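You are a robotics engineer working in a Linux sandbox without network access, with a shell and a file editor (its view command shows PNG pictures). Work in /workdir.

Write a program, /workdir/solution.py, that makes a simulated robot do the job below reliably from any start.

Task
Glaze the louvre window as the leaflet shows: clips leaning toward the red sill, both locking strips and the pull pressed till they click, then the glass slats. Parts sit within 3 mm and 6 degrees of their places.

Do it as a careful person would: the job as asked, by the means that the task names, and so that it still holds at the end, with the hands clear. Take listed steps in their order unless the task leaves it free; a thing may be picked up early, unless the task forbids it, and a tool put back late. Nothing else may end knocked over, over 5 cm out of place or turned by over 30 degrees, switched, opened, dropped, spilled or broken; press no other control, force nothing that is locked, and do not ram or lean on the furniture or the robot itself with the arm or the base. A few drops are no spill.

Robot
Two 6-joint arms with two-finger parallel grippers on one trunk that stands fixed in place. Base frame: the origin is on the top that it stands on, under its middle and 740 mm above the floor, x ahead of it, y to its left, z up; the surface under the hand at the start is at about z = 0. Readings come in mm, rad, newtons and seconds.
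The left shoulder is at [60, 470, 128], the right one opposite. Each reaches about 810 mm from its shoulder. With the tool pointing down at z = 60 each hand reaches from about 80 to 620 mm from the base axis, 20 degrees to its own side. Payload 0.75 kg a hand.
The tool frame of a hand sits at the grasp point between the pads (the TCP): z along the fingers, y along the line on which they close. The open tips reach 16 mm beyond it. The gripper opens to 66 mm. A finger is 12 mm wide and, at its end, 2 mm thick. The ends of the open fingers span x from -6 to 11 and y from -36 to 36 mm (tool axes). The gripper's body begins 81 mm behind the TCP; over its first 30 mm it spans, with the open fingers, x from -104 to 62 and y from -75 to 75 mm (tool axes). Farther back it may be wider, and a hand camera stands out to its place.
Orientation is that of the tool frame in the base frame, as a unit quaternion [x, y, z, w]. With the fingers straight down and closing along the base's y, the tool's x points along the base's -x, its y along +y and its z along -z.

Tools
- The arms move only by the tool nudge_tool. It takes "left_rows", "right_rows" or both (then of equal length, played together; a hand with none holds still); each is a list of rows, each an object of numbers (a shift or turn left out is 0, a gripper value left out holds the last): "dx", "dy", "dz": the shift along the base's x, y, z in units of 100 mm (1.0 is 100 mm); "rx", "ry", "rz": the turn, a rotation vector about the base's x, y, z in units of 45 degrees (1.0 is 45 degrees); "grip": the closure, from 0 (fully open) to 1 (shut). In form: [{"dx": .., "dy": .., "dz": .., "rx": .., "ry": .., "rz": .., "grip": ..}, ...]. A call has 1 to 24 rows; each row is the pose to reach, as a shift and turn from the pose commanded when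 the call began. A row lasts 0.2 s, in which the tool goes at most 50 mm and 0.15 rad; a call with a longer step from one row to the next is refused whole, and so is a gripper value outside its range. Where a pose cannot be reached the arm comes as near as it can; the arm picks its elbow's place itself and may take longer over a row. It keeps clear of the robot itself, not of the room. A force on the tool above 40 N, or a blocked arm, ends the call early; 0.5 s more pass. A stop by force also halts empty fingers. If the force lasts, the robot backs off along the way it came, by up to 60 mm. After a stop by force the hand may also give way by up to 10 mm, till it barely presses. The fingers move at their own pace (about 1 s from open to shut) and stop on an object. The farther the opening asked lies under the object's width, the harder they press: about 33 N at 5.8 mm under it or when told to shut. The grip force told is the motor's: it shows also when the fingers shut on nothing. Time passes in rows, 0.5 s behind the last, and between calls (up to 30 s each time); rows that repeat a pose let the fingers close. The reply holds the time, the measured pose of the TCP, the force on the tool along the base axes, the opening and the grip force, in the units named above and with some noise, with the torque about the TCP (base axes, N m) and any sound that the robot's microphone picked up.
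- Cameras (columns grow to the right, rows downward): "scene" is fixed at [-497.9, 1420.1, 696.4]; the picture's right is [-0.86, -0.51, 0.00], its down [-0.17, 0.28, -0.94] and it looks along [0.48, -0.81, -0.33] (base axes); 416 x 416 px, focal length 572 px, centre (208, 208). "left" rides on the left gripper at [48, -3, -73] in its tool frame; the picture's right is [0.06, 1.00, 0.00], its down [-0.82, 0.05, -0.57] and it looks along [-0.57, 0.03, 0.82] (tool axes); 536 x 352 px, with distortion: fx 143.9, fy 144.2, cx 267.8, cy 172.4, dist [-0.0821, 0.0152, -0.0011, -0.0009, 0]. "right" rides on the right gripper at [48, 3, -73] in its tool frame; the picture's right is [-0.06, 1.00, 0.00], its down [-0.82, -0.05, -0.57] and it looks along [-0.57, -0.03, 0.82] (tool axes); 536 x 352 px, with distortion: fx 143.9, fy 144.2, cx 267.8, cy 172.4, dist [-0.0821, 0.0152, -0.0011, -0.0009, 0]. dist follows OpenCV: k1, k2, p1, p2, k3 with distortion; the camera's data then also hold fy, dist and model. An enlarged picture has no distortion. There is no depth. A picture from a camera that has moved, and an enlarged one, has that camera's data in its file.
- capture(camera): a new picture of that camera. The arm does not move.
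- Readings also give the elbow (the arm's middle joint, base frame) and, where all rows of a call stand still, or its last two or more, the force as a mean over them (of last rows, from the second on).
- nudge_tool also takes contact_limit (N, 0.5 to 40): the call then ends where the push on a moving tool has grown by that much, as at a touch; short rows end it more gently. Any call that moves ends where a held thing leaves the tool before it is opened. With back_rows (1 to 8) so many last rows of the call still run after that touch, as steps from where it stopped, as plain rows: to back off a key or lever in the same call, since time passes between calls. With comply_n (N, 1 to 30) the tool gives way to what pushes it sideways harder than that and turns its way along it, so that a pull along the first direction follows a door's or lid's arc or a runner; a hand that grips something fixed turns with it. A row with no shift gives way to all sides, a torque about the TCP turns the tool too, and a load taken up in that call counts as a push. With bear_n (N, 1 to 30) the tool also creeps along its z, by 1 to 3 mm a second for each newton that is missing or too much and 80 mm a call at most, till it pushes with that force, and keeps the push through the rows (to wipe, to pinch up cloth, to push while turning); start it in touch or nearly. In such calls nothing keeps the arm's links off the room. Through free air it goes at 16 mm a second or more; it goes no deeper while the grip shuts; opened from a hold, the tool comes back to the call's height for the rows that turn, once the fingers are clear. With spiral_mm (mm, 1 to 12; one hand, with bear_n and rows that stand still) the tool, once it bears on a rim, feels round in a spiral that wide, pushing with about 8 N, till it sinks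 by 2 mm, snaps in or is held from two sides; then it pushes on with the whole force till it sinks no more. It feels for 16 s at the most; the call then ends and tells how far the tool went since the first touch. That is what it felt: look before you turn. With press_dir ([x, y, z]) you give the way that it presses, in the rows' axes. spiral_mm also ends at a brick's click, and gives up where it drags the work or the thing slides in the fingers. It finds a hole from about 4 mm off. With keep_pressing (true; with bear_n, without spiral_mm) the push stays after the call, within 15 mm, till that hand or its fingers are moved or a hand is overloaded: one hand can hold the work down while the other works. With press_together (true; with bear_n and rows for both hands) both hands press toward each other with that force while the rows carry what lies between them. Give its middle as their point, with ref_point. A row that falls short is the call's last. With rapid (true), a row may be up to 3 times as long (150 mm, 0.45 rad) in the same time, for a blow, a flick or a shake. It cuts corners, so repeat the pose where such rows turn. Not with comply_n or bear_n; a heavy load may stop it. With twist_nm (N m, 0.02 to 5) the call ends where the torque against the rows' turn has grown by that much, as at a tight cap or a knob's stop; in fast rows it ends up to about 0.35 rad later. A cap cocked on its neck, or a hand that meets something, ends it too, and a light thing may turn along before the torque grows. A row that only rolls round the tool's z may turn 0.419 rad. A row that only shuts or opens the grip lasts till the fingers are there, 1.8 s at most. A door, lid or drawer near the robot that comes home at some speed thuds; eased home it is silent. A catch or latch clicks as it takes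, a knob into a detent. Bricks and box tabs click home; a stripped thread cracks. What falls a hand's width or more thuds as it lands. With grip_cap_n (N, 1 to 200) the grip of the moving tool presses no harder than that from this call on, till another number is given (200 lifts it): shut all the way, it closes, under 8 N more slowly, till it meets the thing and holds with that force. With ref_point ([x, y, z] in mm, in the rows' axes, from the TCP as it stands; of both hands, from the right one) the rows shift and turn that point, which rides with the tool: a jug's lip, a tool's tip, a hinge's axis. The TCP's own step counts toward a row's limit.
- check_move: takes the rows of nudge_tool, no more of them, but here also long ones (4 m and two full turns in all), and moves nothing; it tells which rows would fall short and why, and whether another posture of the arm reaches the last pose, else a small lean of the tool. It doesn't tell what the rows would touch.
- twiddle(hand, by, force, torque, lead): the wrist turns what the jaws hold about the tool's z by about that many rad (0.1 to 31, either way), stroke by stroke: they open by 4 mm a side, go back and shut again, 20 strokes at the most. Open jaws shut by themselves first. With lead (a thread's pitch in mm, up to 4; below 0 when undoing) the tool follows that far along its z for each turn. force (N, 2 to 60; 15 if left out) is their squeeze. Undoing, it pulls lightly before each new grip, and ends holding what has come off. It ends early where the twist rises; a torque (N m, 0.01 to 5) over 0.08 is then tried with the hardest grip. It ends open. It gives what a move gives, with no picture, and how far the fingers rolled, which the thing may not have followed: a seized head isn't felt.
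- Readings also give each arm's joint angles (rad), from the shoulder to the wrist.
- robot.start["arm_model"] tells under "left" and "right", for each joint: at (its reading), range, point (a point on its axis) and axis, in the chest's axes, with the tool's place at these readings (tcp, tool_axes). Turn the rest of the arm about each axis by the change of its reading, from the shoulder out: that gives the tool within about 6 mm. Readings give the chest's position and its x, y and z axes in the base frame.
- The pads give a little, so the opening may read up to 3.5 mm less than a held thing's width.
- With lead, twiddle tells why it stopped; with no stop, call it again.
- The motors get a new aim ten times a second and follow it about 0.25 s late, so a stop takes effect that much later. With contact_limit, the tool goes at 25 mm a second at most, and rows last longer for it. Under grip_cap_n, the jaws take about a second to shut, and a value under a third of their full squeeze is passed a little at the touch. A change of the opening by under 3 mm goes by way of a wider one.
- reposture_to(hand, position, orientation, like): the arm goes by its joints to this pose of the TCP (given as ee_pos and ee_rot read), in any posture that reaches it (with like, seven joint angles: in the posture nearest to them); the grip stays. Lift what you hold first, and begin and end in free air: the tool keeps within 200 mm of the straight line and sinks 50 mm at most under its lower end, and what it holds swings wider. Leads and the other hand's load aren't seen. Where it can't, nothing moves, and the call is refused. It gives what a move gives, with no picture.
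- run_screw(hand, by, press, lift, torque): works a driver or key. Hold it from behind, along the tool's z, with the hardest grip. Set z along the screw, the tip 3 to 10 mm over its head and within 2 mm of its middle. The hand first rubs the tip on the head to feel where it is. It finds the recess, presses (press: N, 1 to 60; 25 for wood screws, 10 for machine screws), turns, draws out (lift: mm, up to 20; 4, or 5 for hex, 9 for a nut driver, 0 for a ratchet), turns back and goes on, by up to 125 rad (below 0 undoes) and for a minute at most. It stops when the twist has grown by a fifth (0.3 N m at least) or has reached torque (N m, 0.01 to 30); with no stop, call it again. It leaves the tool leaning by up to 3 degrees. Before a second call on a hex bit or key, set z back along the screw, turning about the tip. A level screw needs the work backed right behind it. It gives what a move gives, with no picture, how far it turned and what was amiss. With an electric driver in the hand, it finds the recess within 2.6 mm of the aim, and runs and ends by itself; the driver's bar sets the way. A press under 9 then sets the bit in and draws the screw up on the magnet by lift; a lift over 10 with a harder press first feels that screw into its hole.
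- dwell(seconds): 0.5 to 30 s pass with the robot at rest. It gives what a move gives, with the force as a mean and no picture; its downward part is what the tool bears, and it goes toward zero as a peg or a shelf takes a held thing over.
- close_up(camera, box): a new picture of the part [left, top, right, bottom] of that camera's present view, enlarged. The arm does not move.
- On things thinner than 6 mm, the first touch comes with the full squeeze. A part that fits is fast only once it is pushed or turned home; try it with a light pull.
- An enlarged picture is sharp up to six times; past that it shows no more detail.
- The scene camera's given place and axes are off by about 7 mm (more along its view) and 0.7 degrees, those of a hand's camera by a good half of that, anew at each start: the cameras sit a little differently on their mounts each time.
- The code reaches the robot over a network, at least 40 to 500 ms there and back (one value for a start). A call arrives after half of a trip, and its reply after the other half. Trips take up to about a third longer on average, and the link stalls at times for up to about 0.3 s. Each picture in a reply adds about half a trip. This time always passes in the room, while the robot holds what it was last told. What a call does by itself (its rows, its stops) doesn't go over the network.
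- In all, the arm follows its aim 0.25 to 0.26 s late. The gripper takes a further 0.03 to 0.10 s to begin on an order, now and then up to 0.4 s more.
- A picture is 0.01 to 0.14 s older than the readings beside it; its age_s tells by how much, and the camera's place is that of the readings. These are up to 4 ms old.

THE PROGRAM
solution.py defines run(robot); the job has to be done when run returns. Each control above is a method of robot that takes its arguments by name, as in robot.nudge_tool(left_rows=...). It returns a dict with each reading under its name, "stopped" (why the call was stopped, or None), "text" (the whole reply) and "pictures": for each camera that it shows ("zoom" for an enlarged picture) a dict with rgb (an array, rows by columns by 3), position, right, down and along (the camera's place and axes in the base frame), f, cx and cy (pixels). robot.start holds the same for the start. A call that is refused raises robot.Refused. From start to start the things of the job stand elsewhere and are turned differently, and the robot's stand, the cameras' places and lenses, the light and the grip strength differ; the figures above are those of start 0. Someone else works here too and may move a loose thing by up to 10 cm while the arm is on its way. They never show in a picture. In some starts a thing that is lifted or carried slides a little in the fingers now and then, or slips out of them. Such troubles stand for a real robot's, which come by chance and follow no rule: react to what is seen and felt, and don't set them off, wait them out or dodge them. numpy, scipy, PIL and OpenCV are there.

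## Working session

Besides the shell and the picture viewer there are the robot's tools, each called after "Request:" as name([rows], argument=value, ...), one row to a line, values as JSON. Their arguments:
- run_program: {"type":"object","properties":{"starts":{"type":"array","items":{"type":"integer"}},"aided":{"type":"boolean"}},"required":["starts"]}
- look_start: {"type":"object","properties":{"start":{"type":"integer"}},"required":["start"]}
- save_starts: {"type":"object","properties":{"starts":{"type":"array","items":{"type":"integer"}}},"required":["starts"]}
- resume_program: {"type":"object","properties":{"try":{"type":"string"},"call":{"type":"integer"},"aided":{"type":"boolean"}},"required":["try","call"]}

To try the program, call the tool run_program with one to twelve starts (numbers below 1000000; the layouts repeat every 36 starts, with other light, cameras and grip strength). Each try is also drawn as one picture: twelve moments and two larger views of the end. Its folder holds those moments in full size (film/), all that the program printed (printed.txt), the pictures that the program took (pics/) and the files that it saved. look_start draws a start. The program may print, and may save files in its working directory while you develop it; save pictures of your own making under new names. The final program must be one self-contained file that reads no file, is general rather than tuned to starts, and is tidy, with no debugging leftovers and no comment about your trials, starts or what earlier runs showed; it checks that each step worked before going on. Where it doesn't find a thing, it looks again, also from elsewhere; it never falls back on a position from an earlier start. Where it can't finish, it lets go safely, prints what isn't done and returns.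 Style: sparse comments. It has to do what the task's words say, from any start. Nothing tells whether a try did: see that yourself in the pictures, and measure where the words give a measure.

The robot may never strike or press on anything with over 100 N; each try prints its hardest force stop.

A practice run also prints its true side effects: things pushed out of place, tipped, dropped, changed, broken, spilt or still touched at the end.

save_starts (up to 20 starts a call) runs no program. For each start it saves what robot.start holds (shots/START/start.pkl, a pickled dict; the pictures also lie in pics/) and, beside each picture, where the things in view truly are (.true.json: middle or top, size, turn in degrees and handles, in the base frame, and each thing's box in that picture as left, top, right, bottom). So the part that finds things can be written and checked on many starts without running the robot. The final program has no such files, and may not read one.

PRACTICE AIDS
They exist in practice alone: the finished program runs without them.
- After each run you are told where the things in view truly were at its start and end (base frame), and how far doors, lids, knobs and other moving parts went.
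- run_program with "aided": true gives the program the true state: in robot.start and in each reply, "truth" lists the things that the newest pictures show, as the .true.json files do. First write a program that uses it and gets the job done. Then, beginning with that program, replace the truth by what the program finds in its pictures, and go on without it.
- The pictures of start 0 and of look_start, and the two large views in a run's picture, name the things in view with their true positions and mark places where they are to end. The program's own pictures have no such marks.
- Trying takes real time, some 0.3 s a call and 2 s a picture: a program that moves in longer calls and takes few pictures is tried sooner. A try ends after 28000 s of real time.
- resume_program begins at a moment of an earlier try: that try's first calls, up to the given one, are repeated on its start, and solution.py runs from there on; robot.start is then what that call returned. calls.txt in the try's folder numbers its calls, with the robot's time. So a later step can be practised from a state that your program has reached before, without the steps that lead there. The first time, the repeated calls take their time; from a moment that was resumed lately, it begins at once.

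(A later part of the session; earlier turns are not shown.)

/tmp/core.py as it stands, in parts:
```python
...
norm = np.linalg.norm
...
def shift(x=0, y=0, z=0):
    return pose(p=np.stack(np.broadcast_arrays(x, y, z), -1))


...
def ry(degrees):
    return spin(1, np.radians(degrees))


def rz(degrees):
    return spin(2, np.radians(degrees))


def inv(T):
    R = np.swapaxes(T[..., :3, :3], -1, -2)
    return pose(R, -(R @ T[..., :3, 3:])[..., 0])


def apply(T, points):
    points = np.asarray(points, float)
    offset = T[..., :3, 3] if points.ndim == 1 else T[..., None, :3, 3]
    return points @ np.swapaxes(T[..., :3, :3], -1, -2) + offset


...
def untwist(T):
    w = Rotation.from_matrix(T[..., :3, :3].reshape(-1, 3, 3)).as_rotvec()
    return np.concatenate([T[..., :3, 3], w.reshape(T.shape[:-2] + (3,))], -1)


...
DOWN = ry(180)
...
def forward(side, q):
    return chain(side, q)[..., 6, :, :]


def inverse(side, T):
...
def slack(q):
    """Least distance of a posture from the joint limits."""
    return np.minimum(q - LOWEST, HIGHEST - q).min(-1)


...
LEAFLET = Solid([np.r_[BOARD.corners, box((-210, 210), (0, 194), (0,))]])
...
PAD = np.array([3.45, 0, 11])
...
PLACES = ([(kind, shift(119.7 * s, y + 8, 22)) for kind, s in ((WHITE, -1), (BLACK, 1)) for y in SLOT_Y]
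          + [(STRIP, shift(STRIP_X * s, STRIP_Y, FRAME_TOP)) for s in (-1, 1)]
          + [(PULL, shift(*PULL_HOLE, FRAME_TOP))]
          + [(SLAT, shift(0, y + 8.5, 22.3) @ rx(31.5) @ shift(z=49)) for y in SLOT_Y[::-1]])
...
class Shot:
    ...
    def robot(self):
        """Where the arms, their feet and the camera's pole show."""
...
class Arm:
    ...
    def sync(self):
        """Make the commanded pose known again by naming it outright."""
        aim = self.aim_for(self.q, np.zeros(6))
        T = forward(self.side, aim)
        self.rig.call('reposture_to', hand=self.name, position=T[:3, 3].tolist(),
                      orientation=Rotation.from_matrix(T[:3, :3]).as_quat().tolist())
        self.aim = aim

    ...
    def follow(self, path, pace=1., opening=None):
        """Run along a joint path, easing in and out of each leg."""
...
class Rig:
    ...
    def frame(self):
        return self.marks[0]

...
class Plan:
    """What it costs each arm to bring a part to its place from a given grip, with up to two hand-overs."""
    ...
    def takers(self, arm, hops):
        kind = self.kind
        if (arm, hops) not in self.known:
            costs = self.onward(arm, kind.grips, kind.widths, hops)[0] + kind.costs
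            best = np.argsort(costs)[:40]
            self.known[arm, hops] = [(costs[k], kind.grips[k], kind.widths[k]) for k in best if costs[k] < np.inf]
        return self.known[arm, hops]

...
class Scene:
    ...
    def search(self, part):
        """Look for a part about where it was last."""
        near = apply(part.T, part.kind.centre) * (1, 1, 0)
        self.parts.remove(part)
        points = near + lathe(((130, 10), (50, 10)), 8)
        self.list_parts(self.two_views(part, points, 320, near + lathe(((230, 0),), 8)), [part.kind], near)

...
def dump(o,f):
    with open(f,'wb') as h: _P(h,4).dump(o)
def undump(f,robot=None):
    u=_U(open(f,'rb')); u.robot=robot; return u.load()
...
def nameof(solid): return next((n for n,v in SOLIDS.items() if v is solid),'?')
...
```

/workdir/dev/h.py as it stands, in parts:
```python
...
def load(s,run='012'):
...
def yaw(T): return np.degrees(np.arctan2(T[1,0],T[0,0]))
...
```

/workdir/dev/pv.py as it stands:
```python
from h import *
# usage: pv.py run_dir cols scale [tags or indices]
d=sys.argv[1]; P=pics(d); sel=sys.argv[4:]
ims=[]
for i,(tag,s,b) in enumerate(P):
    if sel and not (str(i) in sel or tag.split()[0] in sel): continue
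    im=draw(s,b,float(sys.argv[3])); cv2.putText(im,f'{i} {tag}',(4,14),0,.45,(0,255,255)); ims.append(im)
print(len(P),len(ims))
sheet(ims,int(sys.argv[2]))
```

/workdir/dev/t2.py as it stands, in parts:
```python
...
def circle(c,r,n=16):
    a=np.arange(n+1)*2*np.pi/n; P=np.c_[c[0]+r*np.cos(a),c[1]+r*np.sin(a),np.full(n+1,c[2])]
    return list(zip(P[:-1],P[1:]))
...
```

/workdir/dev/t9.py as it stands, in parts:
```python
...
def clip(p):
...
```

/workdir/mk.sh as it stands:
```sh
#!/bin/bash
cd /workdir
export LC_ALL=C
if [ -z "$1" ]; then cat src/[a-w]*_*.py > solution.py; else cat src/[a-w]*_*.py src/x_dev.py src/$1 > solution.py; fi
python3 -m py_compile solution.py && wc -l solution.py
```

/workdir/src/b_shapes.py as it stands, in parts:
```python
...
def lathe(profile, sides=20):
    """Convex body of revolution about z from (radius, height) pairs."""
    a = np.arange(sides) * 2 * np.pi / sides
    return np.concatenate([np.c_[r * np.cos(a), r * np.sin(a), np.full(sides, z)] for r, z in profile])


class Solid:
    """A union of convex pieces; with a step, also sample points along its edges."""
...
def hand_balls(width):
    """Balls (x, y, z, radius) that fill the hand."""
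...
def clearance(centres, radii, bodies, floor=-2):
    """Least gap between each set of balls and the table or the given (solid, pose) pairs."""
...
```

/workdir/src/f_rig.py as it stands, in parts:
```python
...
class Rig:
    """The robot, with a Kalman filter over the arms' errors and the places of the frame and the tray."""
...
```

View /workdir/runs/022_start72/film.png

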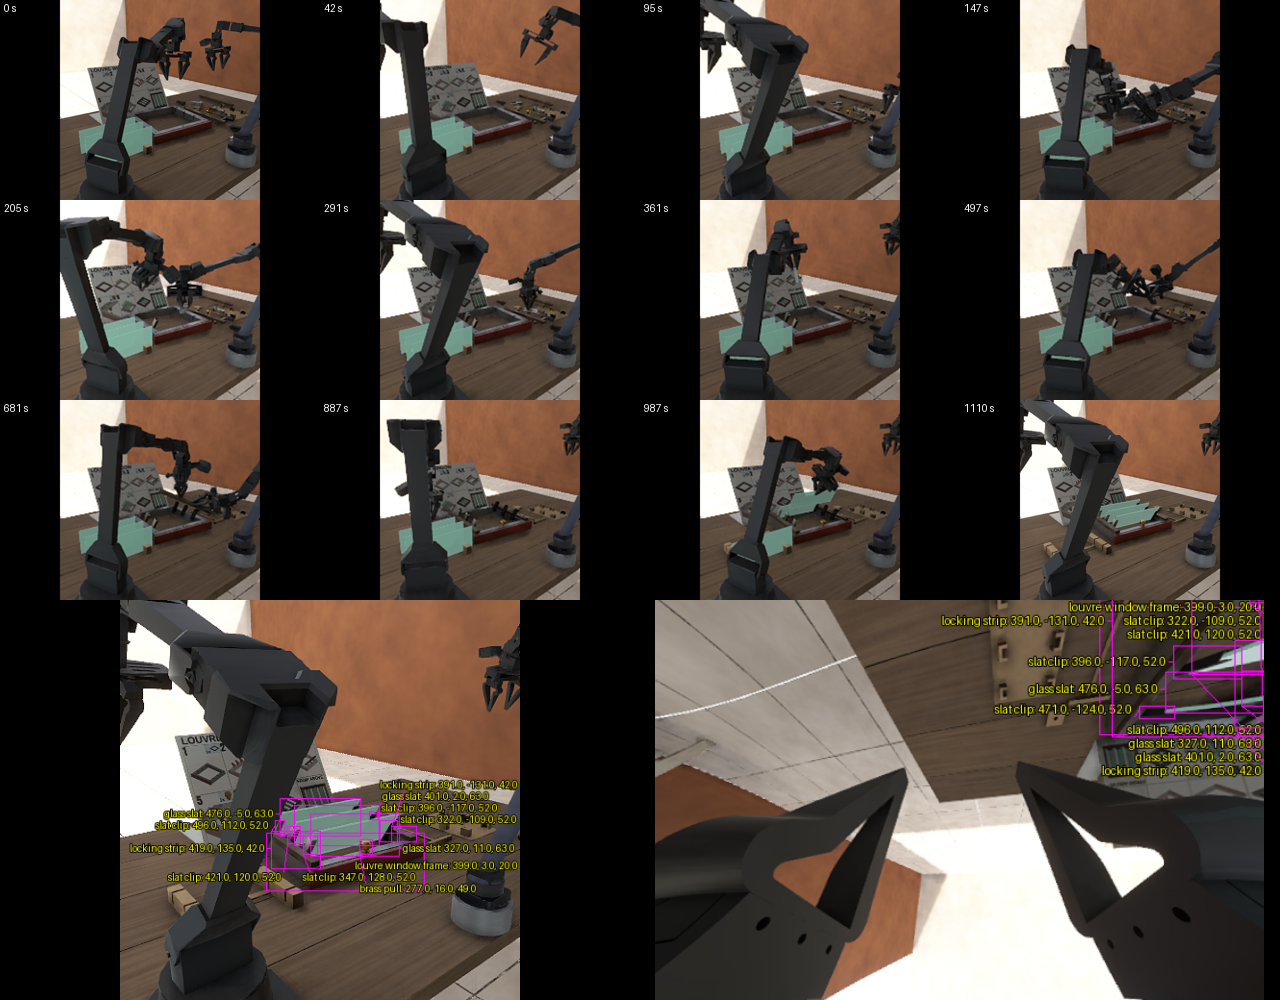

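```bash
cd /workdir/dev && cat > r4.py <<'E'
from h import *
import core
core.LOG=print
for s,k in ((45,5),(48,5),(46,6),(51,6),(47,0),(41,11),(42,8)):
    job,_=undump(f'/workdir/runs/022_start{s}/k{k}.pkl')
    kind,place=PLACES[k]; goal=job.rig.frame@place
    print('==',s,kind.name,'frame',job.rig.frame[:2,3],yaw(job.rig.frame).round(),'goal',goal[:3,3],[ (nameof(b),T[:2,3].round().tolist(),round(yaw(T))) for b,T in job.furniture])
    for name,bodies in (('all',job.bodies()),('noleaf',[b for b in job.bodies() if b[0] is not LEAFLET]),('none',[])):
        plan=Plan(kind,goal,bodies)
        print('  ',name,[[ (len(t), round(t[0][0],1) if t else None) for t in [plan.takers(a,h) for h in range(2 if name=='all' else 1)]] for a in job.arms])
E
OMP_NUM_THREADS=1 python3 r4.py; cd ..; for s in 46 51; do awk '/mark k6/{f=1} f' runs/022_start$s/log.txt | grep -E 'seek|plan|snatch|!!' | head -12| cut -c1-120; done
```

```text
== 45 black clip frame [258.82  99.56] -178.0 goal [142.56  -8.27  22.  ] [('LEAFLET', [480.0, 190.0], -97), ('TRAY', [323.0, -281.0], 0), ('SLAT_RACK', [316.0, 411.0], 90), ('PULL_RACK', [479.0, -201.0], 0)]
   all [[(40, np.float64(0.2)), (40, np.float64(5.0))], [(40, np.float64(0.2)), (40, np.float64(5.0))]]
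   noleaf [[(40, np.float64(0.2))], [(40, np.float64(0.2))]]
   none [[(40, np.float64(0.2))], [(40, np.float64(0.2))]]
== 48 black clip frame [347.69  84.64] 2.0 goal [463.58 192.87  22.  ] [('LEAFLET', [579.0, 201.0], -84), ('TRAY', [331.0, -276.0], 0), ('SLAT_RACK', [320.0, 420.0], 90), ('PULL_RACK', [486.0, -191.0], 1), ('STRIP_RACK', [360.0, -132.0], 0)]
   all [[(40, np.float64(0.2)), (0, None)], [(0, None), (40, np.float64(5.0))]]
   noleaf [[(40, np.float64(0.2))], [(0, None)]]
   none [[(40, np.float64(0.2))], [(0, None)]]
== 46 strip frame [376.25 -23.32] 179.0 goal [510.47 -32.56  40.  ] [('LEAFLET', [764.0, -101.0], 90), ('TRAY', [327.0, -380.0], 0), ('SLAT_RACK', [326.0, 317.0], 90), ('PULL_RACK', [484.0, -300.0], -1)]
   all [[(0, None), (0, None)], [(0, None), (0, None)]]
   noleaf [[(0, None)], [(0, None)]]
   none [[(10, np.float64(1.1))], [(26, np.float64(0.6))]]
== 51 strip frame [279.57 126.45] -89.0 goal [283.19 260.94  40.  ] [('LEAFLET', [532.0, 203.0], -86), ('TRAY', [323.0, -276.0], 1), ('SLAT_RACK', [306.0, 422.0], 91), ('PULL_RACK', [478.0, -194.0], 1), ('STRIP_RACK', [351.0, -131.0], 1)]
   all [[(0, None), (0, None)], [(0, None), (0, None)]]
   noleaf [[(0, None)], [(0, None)]]
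   none [[(40, np.float64(0.0))], [(0, None)]]
== 47 white clip frame [394.49 -83.87] -89.0 goal [346.53  35.06  22.  ] [('LEAFLET', [578.0, -82.0], -90), ('TRAY', [326.0, -477.0], 0), ('SLAT_RACK', [315.0, 220.0], 90), ('PULL_RACK', [482.0, -397.0], 0)]
   all [[(40, np.float64(0.2)), (40, np.float64(5.0))], [(40, np.float64(0.2)), (40, np.float64(5.0))]]
   noleaf [[(40, np.float64(0.2))], [(40, np.float64(0.2))]]
   none [[(40, np.float64(0.2))], [(40, np.float64(0.2))]]
== 41 slat frame [369.32 147.62] 86.0 goal [440.24 142.44  64.08] [('LEAFLET', [543.0, 158.0], -90), ('TRAY', [272.0, -229.0], 0), ('SLAT_RACK', [276.0, 466.0], 89), ('PULL_RACK', [429.0, -150.0], 0), ('STRIP_RACK', [303.0, -85.0], -1)]
   all [[(2, np.float64(4.1)), (0, None)], [(0, None), (12, np.float64(8.1))]]
   noleaf [[(2, np.float64(4.1))], [(0, None)]]
   none [[(2, np.float64(3.5))], [(0, None)]]
== 42 pull frame [361.22 185.59] -180.0 goal [360.42 308.98  40.  ] [('LEAFLET', [564.0, 131.0], -86), ('TRAY', [331.0, -229.0], 0), ('SLAT_RACK', [321.0, 464.0], 90), ('PULL_RACK', [488.0, -147.0], 0), ('STRIP_RACK', [361.0, -84.0], 0)]
   all [[(10, np.float64(0.0)), (0, None)], [(0, None), (15, np.float64(4.0))]]
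   noleaf [[(10, np.float64(0.0))], [(0, None)]]
   none [[(10, np.float64(0.0))], [(0, None)]]
   seek strip 0.97 [ 358.7 -208.9   13.9] tilt 1 low 3.6 pic 82
   plan inf
   snatch -2.3 right [ -0. -36.   8.] [ 0.    0.02 -1.  ] 21.0 33.0
!!  the strip had to be moved into the open
   seek strip 0.94 [157.4 -80.8  10.1] tilt 2 low -0.1 pic 86
   plan inf
   snatch -2.4 left [0. 1. 8.] [-0.08 -0.49 -0.87] 21.0 33.0
!!  the strip had to be moved into the open
   seek strip 0.83 [531.2 426.7  11.8] tilt 1 low 0.8 pic 90
   plan inf
   snatch -2.4 left [0. 1. 8.] [ 0.37 -0.32 -0.87] 21.0 33.0
!!  the strip had to be moved into the open
   seek strip 0.91 [ 349.3 -160.3   16.8] tilt 0 low 6.5 pic 73
   plan inf
   snatch -2.4 right [0. 1. 7.] [ 0.7   0.01 -0.71] 21.0 33.0
!!  the strip had to be moved into the open
   seek strip 0.77 [ 460.8 -440.2   13.5] tilt 3 low 3.0 pic 77
   plan inf
   snatch -2.4 right [0. 1. 7.] [ 0.54  0.45 -0.71] 21.0 33.0
!!  the strip had to be moved into the open
   seek strip 0.92 [ 516.4 -418.5   10.7] tilt 1 low 0.7 pic 81
   plan inf
   snatch -2.4 right [0. 1. 7.] [ 0.52  0.48 -0.71] 21.0 33.0
!!  the strip had to be moved into the open
```

```bash
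cd /workdir && awk '/mark k0/{f=1} f' runs/022_start47/log.txt | cut -c1-140 | grep -v -E ' (grasp|settle|back_off|approach) w' | head -75; cat src/x_ctl.py | head -45
```

```text
== mark k0 call 28
> fill #28 t48 cpu30 0
> pick #28 t48 cpu30
> locate #28 t48 cpu30 ('white clip', [362.0, -542.0, 18.0])
   seek white clip 0.93 [ 342.2 -572.3   14.4] tilt 65 low 0.8 pic 0
   plan inf
   snatch -1.3 right [  7. -17.  32.] [ 0.2   0.25 -0.95] 20.0 32.0
   width 18.6 of 20.0
> lay_down #40 t99 cpu32 right
   #42 r lay_down w18.6 z13.5 miss [-0.5 -0.4 -0.1] [-0.2  0.   0. ] F [0. 2. 3.]
!!  the white clip had to be moved into the open
> recover #44 t112 cpu32
> pick #44 t112 cpu32
> locate #44 t112 cpu33 ('white clip', [152.0, -86.0, 15.0])
   seek white clip 0.91 [ 160.9 -118.7   13.8] tilt 65 low 0.5 pic 3
   plan inf
   snatch -1.4 right [  7. -19.  34.] [-0.03  0.16 -0.99] 20.0 32.0
   width 18.9 of 20.0
> lay_down #56 t135 cpu34 right
   #58 r lay_down w14.2 z13.5 miss [0.9 0.4 0.2] [0.1 0.1 0.2] F [-0.  1.  4.]
!!  the white clip had to be moved into the open
> recover #60 t148 cpu35
> pick #60 t148 cpu35
> locate #60 t148 cpu35 ('white clip', [176.0, -95.0, 16.0])
   seek white clip 0.94 [147.2 -75.8  13.4] tilt 66 low 2.4 pic 6
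   plan 5.4 right [  8. -19.  33.] [-0. -1.  0.] 15 28
   width 14.2 of 15.0
   fit check_grip white clip q 0.94 d [ 1.34 -0.97 -2.36] [-0.8   0.08  0.09] pic 9
   bring right [ inf 5.48]
> hand_over #72 t168 cpu36 right
   fit check_grip white clip q 0.91 d [ 0.02  0.14 -0.15] [-1.13  0.06  0.02] pic 10
   width 14.2 of 15.0
   fit check_grip white clip q 0.85 d [ 0.25 -0.55  1.07] [ 0.14 -0.32  0.2 ] pic 12
   bring left [0.32]
> insert #85 t192 cpu37 left 0
   #88 l insert w14.2 z103.2 miss [-0.4  1.2 -0.6] [ 0.1 -0.  -0.1] F [ 1. -2.  3.]
   sight right False 0.21 [ 0.83  1.07 -0.16 -0.04  0.18 -0.14]
   sight left False 0.25 [2.27 1.26 0.36 0.05 0.09 0.32]
   sight right False 0.58 [ 3.69 11.6  -3.01  0.3   0.34  0.3 ]
   sight left True 0.78 [ 9.26 -5.18 -3.22  0.13  0.12  0.09]
   fit check_grip white clip q 0.66 d [-0.07 -0.32 -2.73] [ 0.95  0.25 -0.66] pic 16
   tips [[-10.4, -7.0, 26.3]]
   #92 l enter_peg w14.2 z101.6 miss [ 0.   1.8 -1.1] [ 0.  -0.4  0.2] F [-7. 12. -2.]
   #95 l enter_peg w14.2 z97.1 miss [ 0.3 -1.1  5.4] [-0.3  0.6 -0. ] F [ 2. -6. 11.]
   heights [22.55]
   #96 l enter_peg w14.2 z97.4 miss [0.7 0.5 5.6] [-0.4  0.4  0.1] F [-6. 11.  3.]
   wiggled [22.7]
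   #97 l insert w14.2 z106.7 miss [-0.7 -0.3  0.1] [-0.1 -0.3  0.2] F [ 2. -3. -5.]
   sight right True 0.60 [ 3.58  3.55 -1.26  0.29  0.07  0.11]
   sight left True 0.70 [ 0.46  0.05  0.35  0.07 -0.08 -0.31]
   fit check_grip white clip q 0.89 d [-0.03  0.48 -0.13] [0.33 1.49 0.19] pic 19
   tips [[-1.3, -0.6, 32.7]]
   #100 l enter_peg w14.2 z104.6 miss [ 0.2 -0.5  1.5] [-0.3 -0.1  0.1] F [  6. -14.   0.]
   #104 l enter_peg w14.2 z97.8 miss [ 1.2 -1.5  5.7] [-0.5  0.6  0. ] F [ 2. -4. 11.]
   heights [22.8]
   #105 l enter_peg w14.2 z97.8 miss [1.1 0.5 5.7] [-0.3  0.5 -0.2] F [-6. 12.  4.]
   wiggled [22.81]
   #106 l insert w14.2 z108.4 miss [ 0.  -0.5  1.4] [-0.2  0.   0.1] F [ 2. -4. -4.]
   sight right True 0.62 [ 0.02  0.25  0.21  0.08 -0.04 -0.05]
   sight left True 0.79 [ 0.2   0.96 -0.61  0.07  0.04 -0.14]
   fit check_grip white clip q 0.91 d [-0.07 -0.08  0.99] [-0.15  0.2   0.02] pic 22
   tips [[0.2, 1.9, 33.7]]
   #109 l enter_peg w14.2 z102.1 miss [-0.2 -0.5 -0. ] [-0.2  0.2 -0.1] F [ 1. -0.  4.]
   #112 l enter_peg w14.2 z96.8 miss [ 1.4 -1.4  5.7] [-0.3  0.3 -0.2] F [ 0. -2. 10.]
   heights [22.73]
   #113 l enter_peg w14.2 z97.0 miss [ 1.  -0.4  5.9] [-0.4  0.6 -0.1] F [-6. 12.  3.]
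   wiggled [22.97]
   #114 l insert w14.2 z107.6 miss [ 0.5 -1.2  1.6] [-0.2  0.1 -0.2] F [ 4. -9. -2.]
   sight right True 0.62 [ 0.37  0.03 -0.05  0.1  -0.03  0.01]
   sight left True 0.85 [ 0.92  0.2  -0.43  0.05 -0.13 -0.07]
   fit check_grip white clip q 0.90 d [ 0.14 -0.24  0.67] [ 0.14 -0.08 -0.11] pic 25
   tips [[2.6, 2.1, 33.7]]
   #117 l enter_peg w14.2 z100.3 miss [-0.1 -0.4 -1.2] [ 0.1  0.1 -0.1] F [-6. 12. -2.]
   #119 l enter_peg w14.2 z96.1 miss [ 1.2 -2.1  5.6] [-0.5  0.4 -0.2] F [ 1. -8. 12.]
   heights [22.65]

import pickle
def run(robot):
    st={'r':robot.start}; name='left'; side=1; log=[]
    def T_():
        r=st['r']; return pose(Rotation.from_quat(r[name+'_ee_rot']).as_matrix(),r[name+'_ee_pos'])
    def q_():
        q=np.array(st['r'][name+'_joint angles'])[[0,1,3,4,5,6]]*[-side,1,1,-side,1,-side]
        J=jacobian(side,q); F=forward(side,q); T=T_(); e=np.r_[T[:3,3]-F[:3,3],untwist(T@inv(F))[3:]]
        w=1/np.r_[[.1]*3,[1e-3]*3]**2
        return q+np.linalg.solve(J.T*w@J+np.eye(6)/5e-4**2,J.T@(w*e))
    def sync(q):
        T=forward(side,q); st['r']=robot.reposture_to(hand=name,position=T[:3,3].tolist(),orientation=Rotation.from_matrix(T[:3,:3]).as_quat().tolist()); st['c']=T
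    def play(qs,tag):
        Ts=forward(side,np.array(qs)); c=st['c']
        rows=[dict(zip('dx dy dz rx ry rz'.split(),np.r_[(T[:3,3]-c[:3,3])/100,untwist(T@inv(c))[3:]/(np.pi/4)].tolist())) for T in Ts]
        st['r']=robot.nudge_tool(**{name+'_rows':rows}); st['c']=Ts[-1]
        log.append((tag,np.array(qs),q_(),st['r']['time_s'],st['r'][name+'_force'],st['r'][name+'_torque'],st['r']['stopped']))
    DB=np.array([5,13,10,4,4,5])*1e-3
    q0=inverse(side,shift(380,100,150)@ry(-10)@DOWN)
    robot.reposture_to(hand='right',position=[300,-400,200],orientation=[0,1,0,0])
    sync(q0); rng=np.random.default_rng(0)
    for i in range(3): play([q0],'rest')
    for amp in (1.3,2):
      for hold in (1,2):
        for i in range(6):
            q=q0+rng.normal(size=6)*.01
            n=10 if hold==2 else 16
            play([q+DB*amp*(-1)**k*(1-k/n*.7) for k in range(n) for _ in range(hold)]+[q],'dither%g_%d'%(amp,hold))
    for size in (.008,.02):
      for n in (1,5):
        for i in range(8):
            q=q0+rng.normal(size=6)*.004
            play([q-size-2*DB]*2,'back')
            play([q-size*(1-k/n) for k in range(1,n+1)]+[q],'app%g_%d'%(size,n))
    q=q0.copy(); play([q-.02,q-.035,q-.035],'back'); play([q-.02,q,q],'ramp')
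    for i in range(25):
        q=q+.001; play([q],'ramp')
    for i in range(4): play([q]*5,'ramp')
    pickle.dump(log,open('log.pkl','wb'))
```

```bash
cd /workdir/dev && python3 pv.py 022_start47 2 1.1 13 14 15 16 19 20
```

```text
150 6
```

View /workdir/v/a.png

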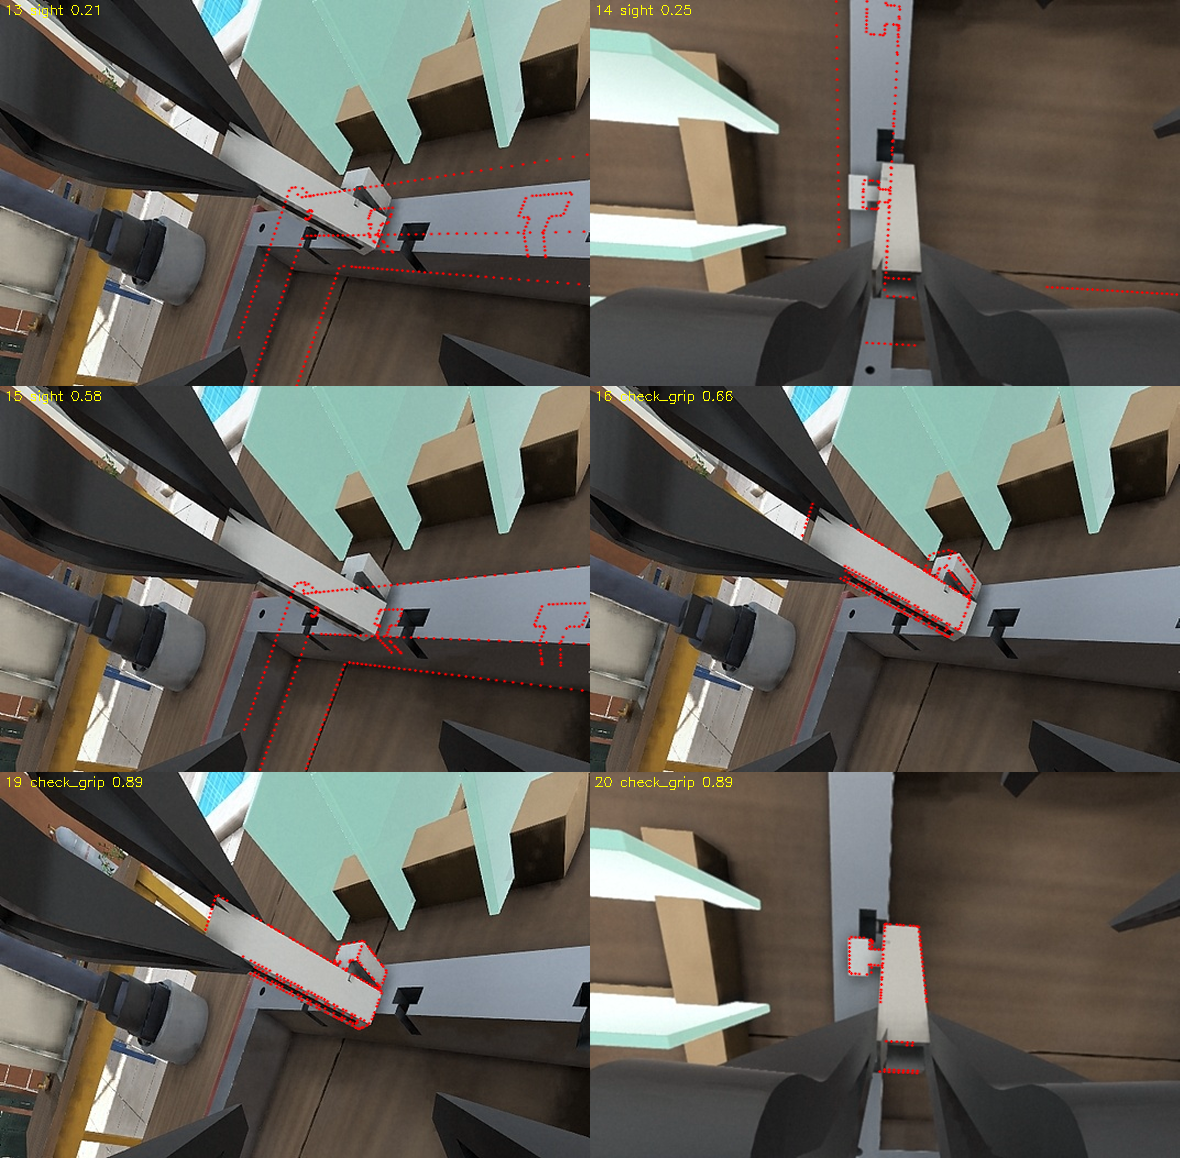

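```bash
cd /workdir && cat > src/x_foot.py <<'E'
def run(robot):
    rig=Rig(robot); arm=rig.arms[1]; log=[]; rng=np.random.default_rng(1)
    arm.sync()
    T0=shift(150,-270,130)@rz(60)@DOWN
    arm.follow([arm.q,inverse(-1,shift(z=90)@T0),inverse(-1,T0)],1,28)
    start=forward(-1,arm.aim)
    t0=time.time(); n=0
    while n<700:
        r,a,z=rng.uniform(95,175),rng.uniform(50,110),rng.choice([8,8,8,55])
        tilt=rng.uniform(0,60); d=rng.normal(0,50)
        T=shift(60,-470)@rz(a)@shift(r,0,z)@rz(d)@ry(tilt)@rz(rng.uniform(0,360))@DOWN@shift(*-PAD)
        q=inverse(-1,T)
        if slack(q)<.02: continue
        n+=1
        rows=[]
        for X in (shift(40*np.cos(np.radians(a)),40*np.sin(np.radians(a)),40)@T@shift(z=-40),T):
            rows.append(dict(zip('dx dy dz rx ry rz'.split(),np.r_[(X[:3,3]-start[:3,3])/100,untwist(X@inv(start))[3:]/(np.pi/4)].tolist())))
        try: text=robot.check_move(right_rows=rows)['text']
        except robot.Refused as e: text='refused '+str(e)
        log.append((T,q,text))
        if n%50==0: pickle.dump(log,open('log.pkl','wb'))
E
./mk.sh x_foot.py
```

```text
2101 solution.py
```

Request:
run_program(starts=[0])

```text
start 0: the program ran to its end; ended at 52 s after 702 calls; force stops 0; side effects: none; picture: runs/023_start0/film.png
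truly, at the start (base frame, mm): louvre window frame middle [398.0, 3.0, 20.0], turned -96.0 degrees; slat clip middle [101.0, -136.0, 11.0], turned 156.0 degrees; slat clip middle [365.0, -355.0, 16.0], turned -100.0 degrees; slat clip middle [540.0, -361.0, 11.0], turned 109.0 degrees; slat clip middle [153.0, -221.0, 11.0], turned -42.0 degrees; slat clip middle [263.0, -300.0, 13.0], turned -90.0 degrees; slat clip middle [610.0, -281.0, 11.0], turned 90.0 degrees; glass slat middle [255.0, 315.0, 51.0], turned -90.0 degrees; glass slat middle [315.0, 315.0, 51.0], turned -90.0 degrees; glass slat middle [375.0, 315.0, 51.0], turned -90.0 degrees; locking strip middle [355.0, -208.0, 16.0], turned -90.0 degrees; locking strip middle [503.0, -496.0, 10.0], turned -92.0 degrees; brass pull middle [355.0, -257.0, 18.0], turned 30.0 degrees; leaflet middle [671.0, 47.0, 133.0], turned -90.0 degrees
truly, at the end (base frame, mm): louvre window frame middle [398.0, 3.0, 20.0], turned -96.0 degrees; slat clip middle [101.0, -136.0, 11.0], turned 156.0 degrees; slat clip middle [365.0, -355.0, 16.0], turned -100.0 degrees; slat clip middle [153.0, -221.0, 11.0], turned -42.0 degrees; slat clip middle [263.0, -300.0, 13.0], turned -90.0 degrees; slat clip middle [610.0, -281.0, 11.0], turned 90.0 degrees; glass slat middle [255.0, 315.0, 51.0], turned -90.0 degrees; glass slat middle [315.0, 315.0, 51.0], turned -90.0 degrees; glass slat middle [375.0, 315.0, 51.0], turned -90.0 degrees; locking strip middle [355.0, -208.0, 16.0], turned -90.0 degrees; locking strip middle [503.0, -496.0, 10.0], turned -92.0 degrees; brass pull middle [355.0, -257.0, 18.0], turned 30.0 degrees; leaflet middle [671.0, 47.0, 133.0], turned -90.0 degrees
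```

```bash
cd /workdir && python3 - <<'E'
import pickle,collections,re
L=pickle.load(open('runs/023_start0/log.pkl','rb'))
c=collections.Counter(re.sub(r'[-\d.]+','#',t)[:420] for _,_,t in L)
print(len(L))
for k,v in c.most_common(12): print(v,k)
E
```

```text
700
359 every row is in reach
207 right hand would fall short: row # (row #: the arm would meet the robot's body; short by # mm and # rad; no clear posture reaches the last pose from here)
81 right hand would fall short: row # (row #: the arm would meet the robot's body; short by # mm and # rad; no clear posture reaches the last pose from here; it does with the tool turned by [#, #, #] rad about the base axes)
31 right hand would fall short: row #, # (row #: joint # at its end (# is at the shoulder); short by # mm and # rad; another posture of the arm reaches the last pose)
9 right hand would fall short: row #, # (row #: joint # at its end (# is at the shoulder); short by # mm and # rad; no clear posture reaches the last pose from here; it does with the tool turned by [#, #, #] rad about the base axes)
9 right hand would fall short: row #, # (row #: joint # at its end (# is at the shoulder); short by # mm and # rad; no clear posture reaches the last pose from here)
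2 right hand would fall short: row #, # (row #: the arm would meet the robot's body; short by # mm and # rad; no clear posture reaches the last pose from here)
1 right hand would fall short: row # (row #: the arm would meet the robot's body; short by # mm and # rad; another posture of the arm reaches the last pose)
1 right hand would fall short: row # (row #: joint # at its end (# is at the shoulder); short by # mm and # rad; no clear posture reaches the last pose from here)
```

```bash
cd /workdir/dev && cat > r5.py <<'E'
from h import *
from scipy.optimize import differential_evolution
L=pickle.load(open('/workdir/runs/023_start0/log.pkl','rb'))
L=[l for l in L if 'in reach' in l[2] or ('row 2 (row 2: the arm would meet' in l[2])]
T=np.array([shift(-60,470)@l[0] for l in L]); ok=np.array(['in reach' in l[2] for l in L])
print(len(L),ok.sum())
import re
short=np.array([0 if o else float(re.search(r'short by ([\d.]+)',l[2]).group(1)) for o,l in zip(ok,L)])
def seg(P,h0,h1): return np.hypot(norm(P[...,:2],axis=-1),P[...,2]-np.clip(P[...,2],h0,h1))
def gap(x):
    h0,h1,z0,R0,z1,R1,z2,R2,cx,cz,R3,y,z4,R4=x
    g=[seg(apply(T,(0,0,z0)),h0,h1)-R0]+[seg(apply(T,(0,0,z)),h0,h1)-R1 for z in np.linspace(z1,-200,6)]+[seg(apply(T,(0,s*y,z4)),h0,h1)-R4 for s in (-1,0,1)]+[seg(apply(T,(cx,0,cz)),h0,h1)-R3]
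    return np.array(g)
def loss(x):
    g=gap(x).min(0); return np.log1p(np.exp(np.clip(np.where(ok,-g,g),-30,30))).sum()
r=differential_evolution(loss,[(-100,60),(40,200),(-40,16),(80,170),(-120,-20),(80,190),(0,1),(0,1),(-100,60),(-150,-50),(60,180),(0,80),(-130,0),(60,170)],maxiter=250,popsize=12,seed=0,tol=1e-4)
print(r.x.round(1),r.fun); g=gap(r.x); print('wrong',((g.min(0)>0)!=ok).sum(), np.bincount(g.argmin(0)[~ok]))
r0=norm(T[:,:2,3],axis=1); tilt=np.degrees(np.arctan2(-(T[:,:2,2]*T[:,:2,3]).sum(1)/r0,-T[:,2,2]))
for lo in range(-20,60,10):
    k=(tilt>=lo)&(tilt<lo+10)&(T[:,2,3]<45)
    if k.sum(): print(lo,k.sum(),'ok min r',r0[k&ok].min(initial=999).round(),'bad max r',r0[k&~ok].max(initial=0).round())
E
OMP_NUM_THREADS=1 python3 r5.py
```

```text
648 359
[  57.5   52.2   -7.3  131.8 -111.8  160.3    0.7    0.3  -10.1  -67.1  151.7   23.5  -98.4  155.8] 201.76136460175394
wrong 47 [151   0   0   0   0   0   0  50   2  45  41]
-20 6 ok min r 999.0 bad max r 160.0
-10 27 ok min r 160.0 bad max r 173.0
0 116 ok min r 126.0 bad max r 155.0
10 88 ok min r 130.0 bad max r 146.0
20 74 ok min r 128.0 bad max r 135.0
30 75 ok min r 115.0 bad max r 127.0
40 61 ok min r 114.0 bad max r 129.0
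50 44 ok min r 113.0 bad max r 120.0
```

```bash
cd /workdir/dev && cat > r6.py <<'E'
from h import *
L=pickle.load(open('/workdir/runs/023_start0/log.pkl','rb'))
L=[l for l in L if 'in reach' in l[2] or ('row 2 (row 2: the arm would meet' in l[2])]
T=np.array([shift(-60,470)@l[0] for l in L]); ok=np.array(['in reach' in l[2] for l in L])
r0=norm(T[:,:2,3],axis=1); rad=T[:,:2,3]/r0[:,None]
tilt=np.degrees(np.arctan2(-(T[:,:2,2]*rad).sum(1),-T[:,2,2]))
xr=(T[:,:2,0]*rad).sum(1); yr=abs((T[:,:2,1]*rad).sum(1))
im=np.full((520,1500,3),255,np.uint8)
for j,sel in enumerate((xr>.55,abs(xr)<=.55,xr<-.55)):
    for r,t,o,z in zip(r0[sel],tilt[sel],ok[sel],T[sel,2,3]):
        cv2.circle(im,(int(500*j+(r-95)*5),int(420-t*6)),4,(0,160,0) if o else (0,0,255),-1 if z<45 else 1)
    for r in range(100,190,10): cv2.putText(im,str(r),(500*j+(r-95)*5-10,515),0,.4,(0,0,0))
for t in range(-10,70,10): cv2.putText(im,str(t),(0,420-6*t),0,.4,(0,0,0))
cv2.imwrite('/workdir/v/a.png',im)
E
OMP_NUM_THREADS=1 python3 r6.py
```

```text
(no output)
```

View /workdir/v/a.png

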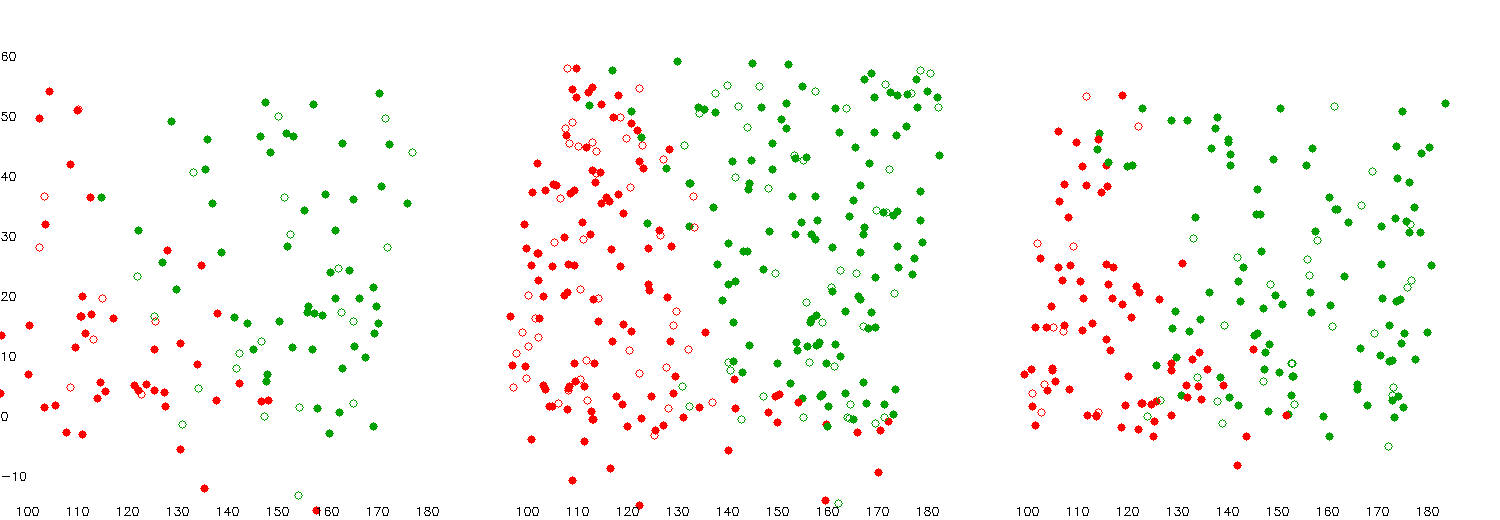

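```bash
cd /workdir/dev && cat > r7.py <<'E'
from h import *
L=pickle.load(open('/workdir/runs/023_start0/log.pkl','rb'))
L=[l for l in L if 'in reach' in l[2] or ('row 2 (row 2: the arm would meet' in l[2])]
T=np.array([shift(-60,470)@l[0] for l in L]); ok=np.array(['in reach' in l[2] for l in L])
b=hand_balls(28); C=apply(T,b[:,:3])
for prof in (((128, 0), (128, 90), (100, 150), (50, 185)),((116,0),(120,90),(100,150),(50,185)),((118,0),(118,90),(95,150),(50,185)),((114,0),(122,50),(118,100),(95,150),(50,185)),((112,0),(118,50),(112,100),(90,150),(50,185))):
    F=Solid([lathe(prof,24)])
    g=clearance(C,b[:,3],[(F,np.eye(4))],-999)
    print(prof,'false ok',((g>-2)&~ok).sum(),np.sort(g[~ok])[-5:].round(),'false bad',((g<-2)&ok).sum())
E
OMP_NUM_THREADS=1 python3 r7.py; cd ..; awk '/mark k6/{f=1} f' runs/022_start72/log.txt | grep -E 'tips|heights|wiggled|heard|END|push|enter_slat|> insert' | cut -c1-135 | head -70
```

```text
((128, 0), (128, 90), (100, 150), (50, 185)) false ok 0 [-16. -15. -15. -15. -12.] false bad 171
((116, 0), (120, 90), (100, 150), (50, 185)) false ok 0 [-7. -7. -6. -6. -4.] false bad 119
((118, 0), (118, 90), (95, 150), (50, 185)) false ok 0 [-6. -6. -6. -5. -5.] false bad 109
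((114, 0), (122, 50), (118, 100), (95, 150), (50, 185)) false ok 0 [-8. -7. -7. -7. -6.] false bad 118
((112, 0), (118, 50), (112, 100), (90, 150), (50, 185)) false ok 1 [-4. -2. -2. -2. -2.] false bad 86
> insert #312 t702 cpu57 left 6
   tips [[-2.3, 0.8, 18.2], [-2.6, 0.8, 19.0]]
   heights [6.28 7.81]
   wiggled [2.92 1.96]
   tips [[-0.2, -0.0, 3.9], [-1.4, -0.1, -0.5]]
   #325 l push w19.9 z47.9 miss [ 0.2 -0.4  2.8] [ 0.1 -0.4  0.1] F [ 0. -0.  6.]
   heights [ 1.47 -1.44]
   #326 nudge_tool | None | heard: snap
   #326 l push w19.9 z47.3 miss [ 1.  -0.3  7.5] [ 0.1 -0.3  0.2] F [-4.  3. 13.]
   heights [ 0.4  -1.13]
END 6 0.87 off 1.1 turned 4.1 [-1.22 -0.   -0.16 -0.74  4.06  0.33] pic 73
> insert #346 t769 cpu59 right 7
   tips [[2.7, 1.2, 14.4], [-0.6, 1.2, 14.2]]
   heights [6.91 7.48]
   wiggled [2.39 2.07]
   tips [[0.7, -0.7, 2.7], [-0.8, -0.7, 2.5]]
   #359 nudge_tool | None | heard: snap
   #359 r push w19.9 z50.9 miss [-0.3  0.4  2.7] [-0.3 -0.1 -0.1] F [5. 6. 8.]
   heights [-0.46 -0.19]
END 7 0.82 off 1.9 turned 1.5 [-0.72 -0.59 -1.71  0.68  1.   -0.82] pic 83
> insert #377 t825 cpu62 right 8
   tips [[2.1, -1.6, 16.9]]
   heights [5.16]
   #389 nudge_tool | None | heard: snap
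   #389 r push w24.3 z57.6 miss [0.3 0.5 3.3] [ 0.3  0.3 -0.2] F [ 4.  8. 10.]
   heights [0.34]
END 8 0.86 off 0.5 turned 0.8 [-0.13  0.32  0.38 -0.21  0.75  0.  ] pic 91
> insert #410 t899 cpu64 left 9
   tips [[-1.8, -1.7, 76.7], [-1.8, -2.2, 74.6]]
   #418 l enter_slat w4.6 z157.2 miss [-0.7  0.1 -2.2] [0.1 0.1 0.1] F [-7. 18. -7.]
   #421 l enter_slat w4.6 z123.6 miss [ 0.1  0.2 -1.7] [ 0.2  0.2 -0. ] F [  7. -15.   1.]
   tips [[-0.3, -1.2, 45.0], [-0.3, -0.6, 44.9]]
   #424 l push w4.6 z86.0 miss [-0.9 -0.8  3.1] [-0.1 -0.1  0.3] F [-11.  16.  -1.]
   heights [-0.06  0.22]
END 9 0.78 off 1.9 turned 1.1 [ 1.23 -1.3  -0.67 -0.3  -1.05  0.09] pic 101
> insert #444 t976 cpu69 left 10
   tips [[-0.9, -1.4, 78.6], [-0.9, -2.2, 75.2]]
   #451 l enter_slat w4.6 z158.6 miss [ 0.   0.4 -1.5] [ 0.2 -0.1  0.3] F [-5. 13. -6.]
   #455 l enter_slat w4.6 z122.2 miss [ 1.6  0.7 -3.9] [0.1 0.2 0. ] F [  5. -14.  -2.]
   tips [[-1.0, -0.7, 42.9], [-1.0, -0.7, 42.1]]
   #458 l push w4.6 z86.7 miss [-0.9 -1.6  3.7] [-0.1 -0.1  0. ] F [-9. 15.  0.]
   heights [0.71 0.39]
END 10 0.72 off 1.8 turned 0.6 [ 0.99 -1.44  0.49 -0.58 -0.23  0.16] pic 111
> insert #479 t1059 cpu71 left 11
   tips [[-2.4, -1.8, 77.8], [-2.4, -2.3, 76.4]]
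   #486 l enter_slat w4.6 z158.5 miss [-0.3 -0.6 -1.1] [-0.1  0.1  0.2] F [-1. 13. -6.]
   #490 l enter_slat w4.6 z123.2 miss [ 0.3  0.9 -2.4] [-0.   0.2 -0. ] F [  3. -14.  -2.]
   tips [[-0.8, -1.2, 43.8], [-0.8, -0.2, 43.3]]
   #493 l push w4.6 z85.4 miss [-1.4 -0.2  2.4] [-0.2 -0.2  0.1] F [-3.  2.  5.]
   heights [-0.47  0.04]
END 11 0.81 off 1.6 turned 0.5 [-0.35 -1.33  0.74  0.51 -0.09  0.1 ] pic 121
```

```bash
cd /workdir && python3 - <<'E'
import json
j=json.load(open('shots/0/pics/000_scene.true.json'))
print({k:(v if k!='things' else len(v)) for k,v in j.items()})
for t in j['things'][:1]+j['things'][-5:]: print(t)
E
ls runs/022_start72 | head -20; ls runs/022_start72/film | head -20; ls start0 start0/pics
```

```text
{'time_s': 0.0, 'things': 14}
{'name': 'louvre window frame', 'centre': [398.0, 3.0, 20.0], 'size': [312.0, 292.0, 40.0], 'yaw': -96.0, 'tilt': 0, 'foot_top_z': [0.0, 40.0], 'box': [125, 206, 258, 257]}
{'name': 'glass slat', 'centre': [375.0, 315.0, 51.0], 'size': [232.0, 5.0, 90.0], 'yaw': -90.0, 'tilt': 0, 'foot_top_z': [6.0, 96.0], 'box': [107, 232, 163, 294]}
{'name': 'locking strip', 'centre': [355.0, -208.0, 16.0], 'size': [21.0, 276.0, 20.0], 'yaw': -90.0, 'tilt': 0, 'foot_top_z': [6.0, 26.0], 'box': [216, 210, 274, 227]}
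{'name': 'locking strip', 'centre': [503.0, -496.0, 10.0], 'size': [21.0, 276.0, 20.0], 'yaw': -92.0, 'tilt': 0, 'foot_top_z': [0.0, 20.0], 'box': [215, 183, 269, 198]}
{'name': 'brass pull', 'centre': [355.0, -257.0, 18.0], 'size': [26.0, 26.0, 35.0], 'yaw': 30.0, 'tilt': 0, 'foot_top_z': [0.0, 35.0], 'box': [239, 207, 246, 216]}
{'name': 'leaflet', 'centre': [671.0, 47.0, 133.0], 'size': [420.0, 193.0, 265.0], 'yaw': -90.0, 'tilt': 0, 'foot_top_z': [0.0, 265.0], 'box': [48, 135, 174, 255]}
calls.txt
film
film.png
k0.pkl
k1.pkl
k10.pkl
k11.pkl
k2.pkl
k3.pkl
k4.pkl
k5.pkl
k6.pkl
k7.pkl
k8.pkl
k9.pkl
log.txt
moves.pkl
pics
pics.pkl
printed.txt
00_0s.png
01_42s.png
02_95s.png
03_147s.png
04_205s.png
05_291s.png
06_361s.png
07_497s.png
08_681s.png
09_887s.png
10_987s.png
11_1110s.png
start0:
pics

start0/pics:
000_left.json
000_left.png
000_right.json
000_right.png
000_scene.json
000_scene.png
```

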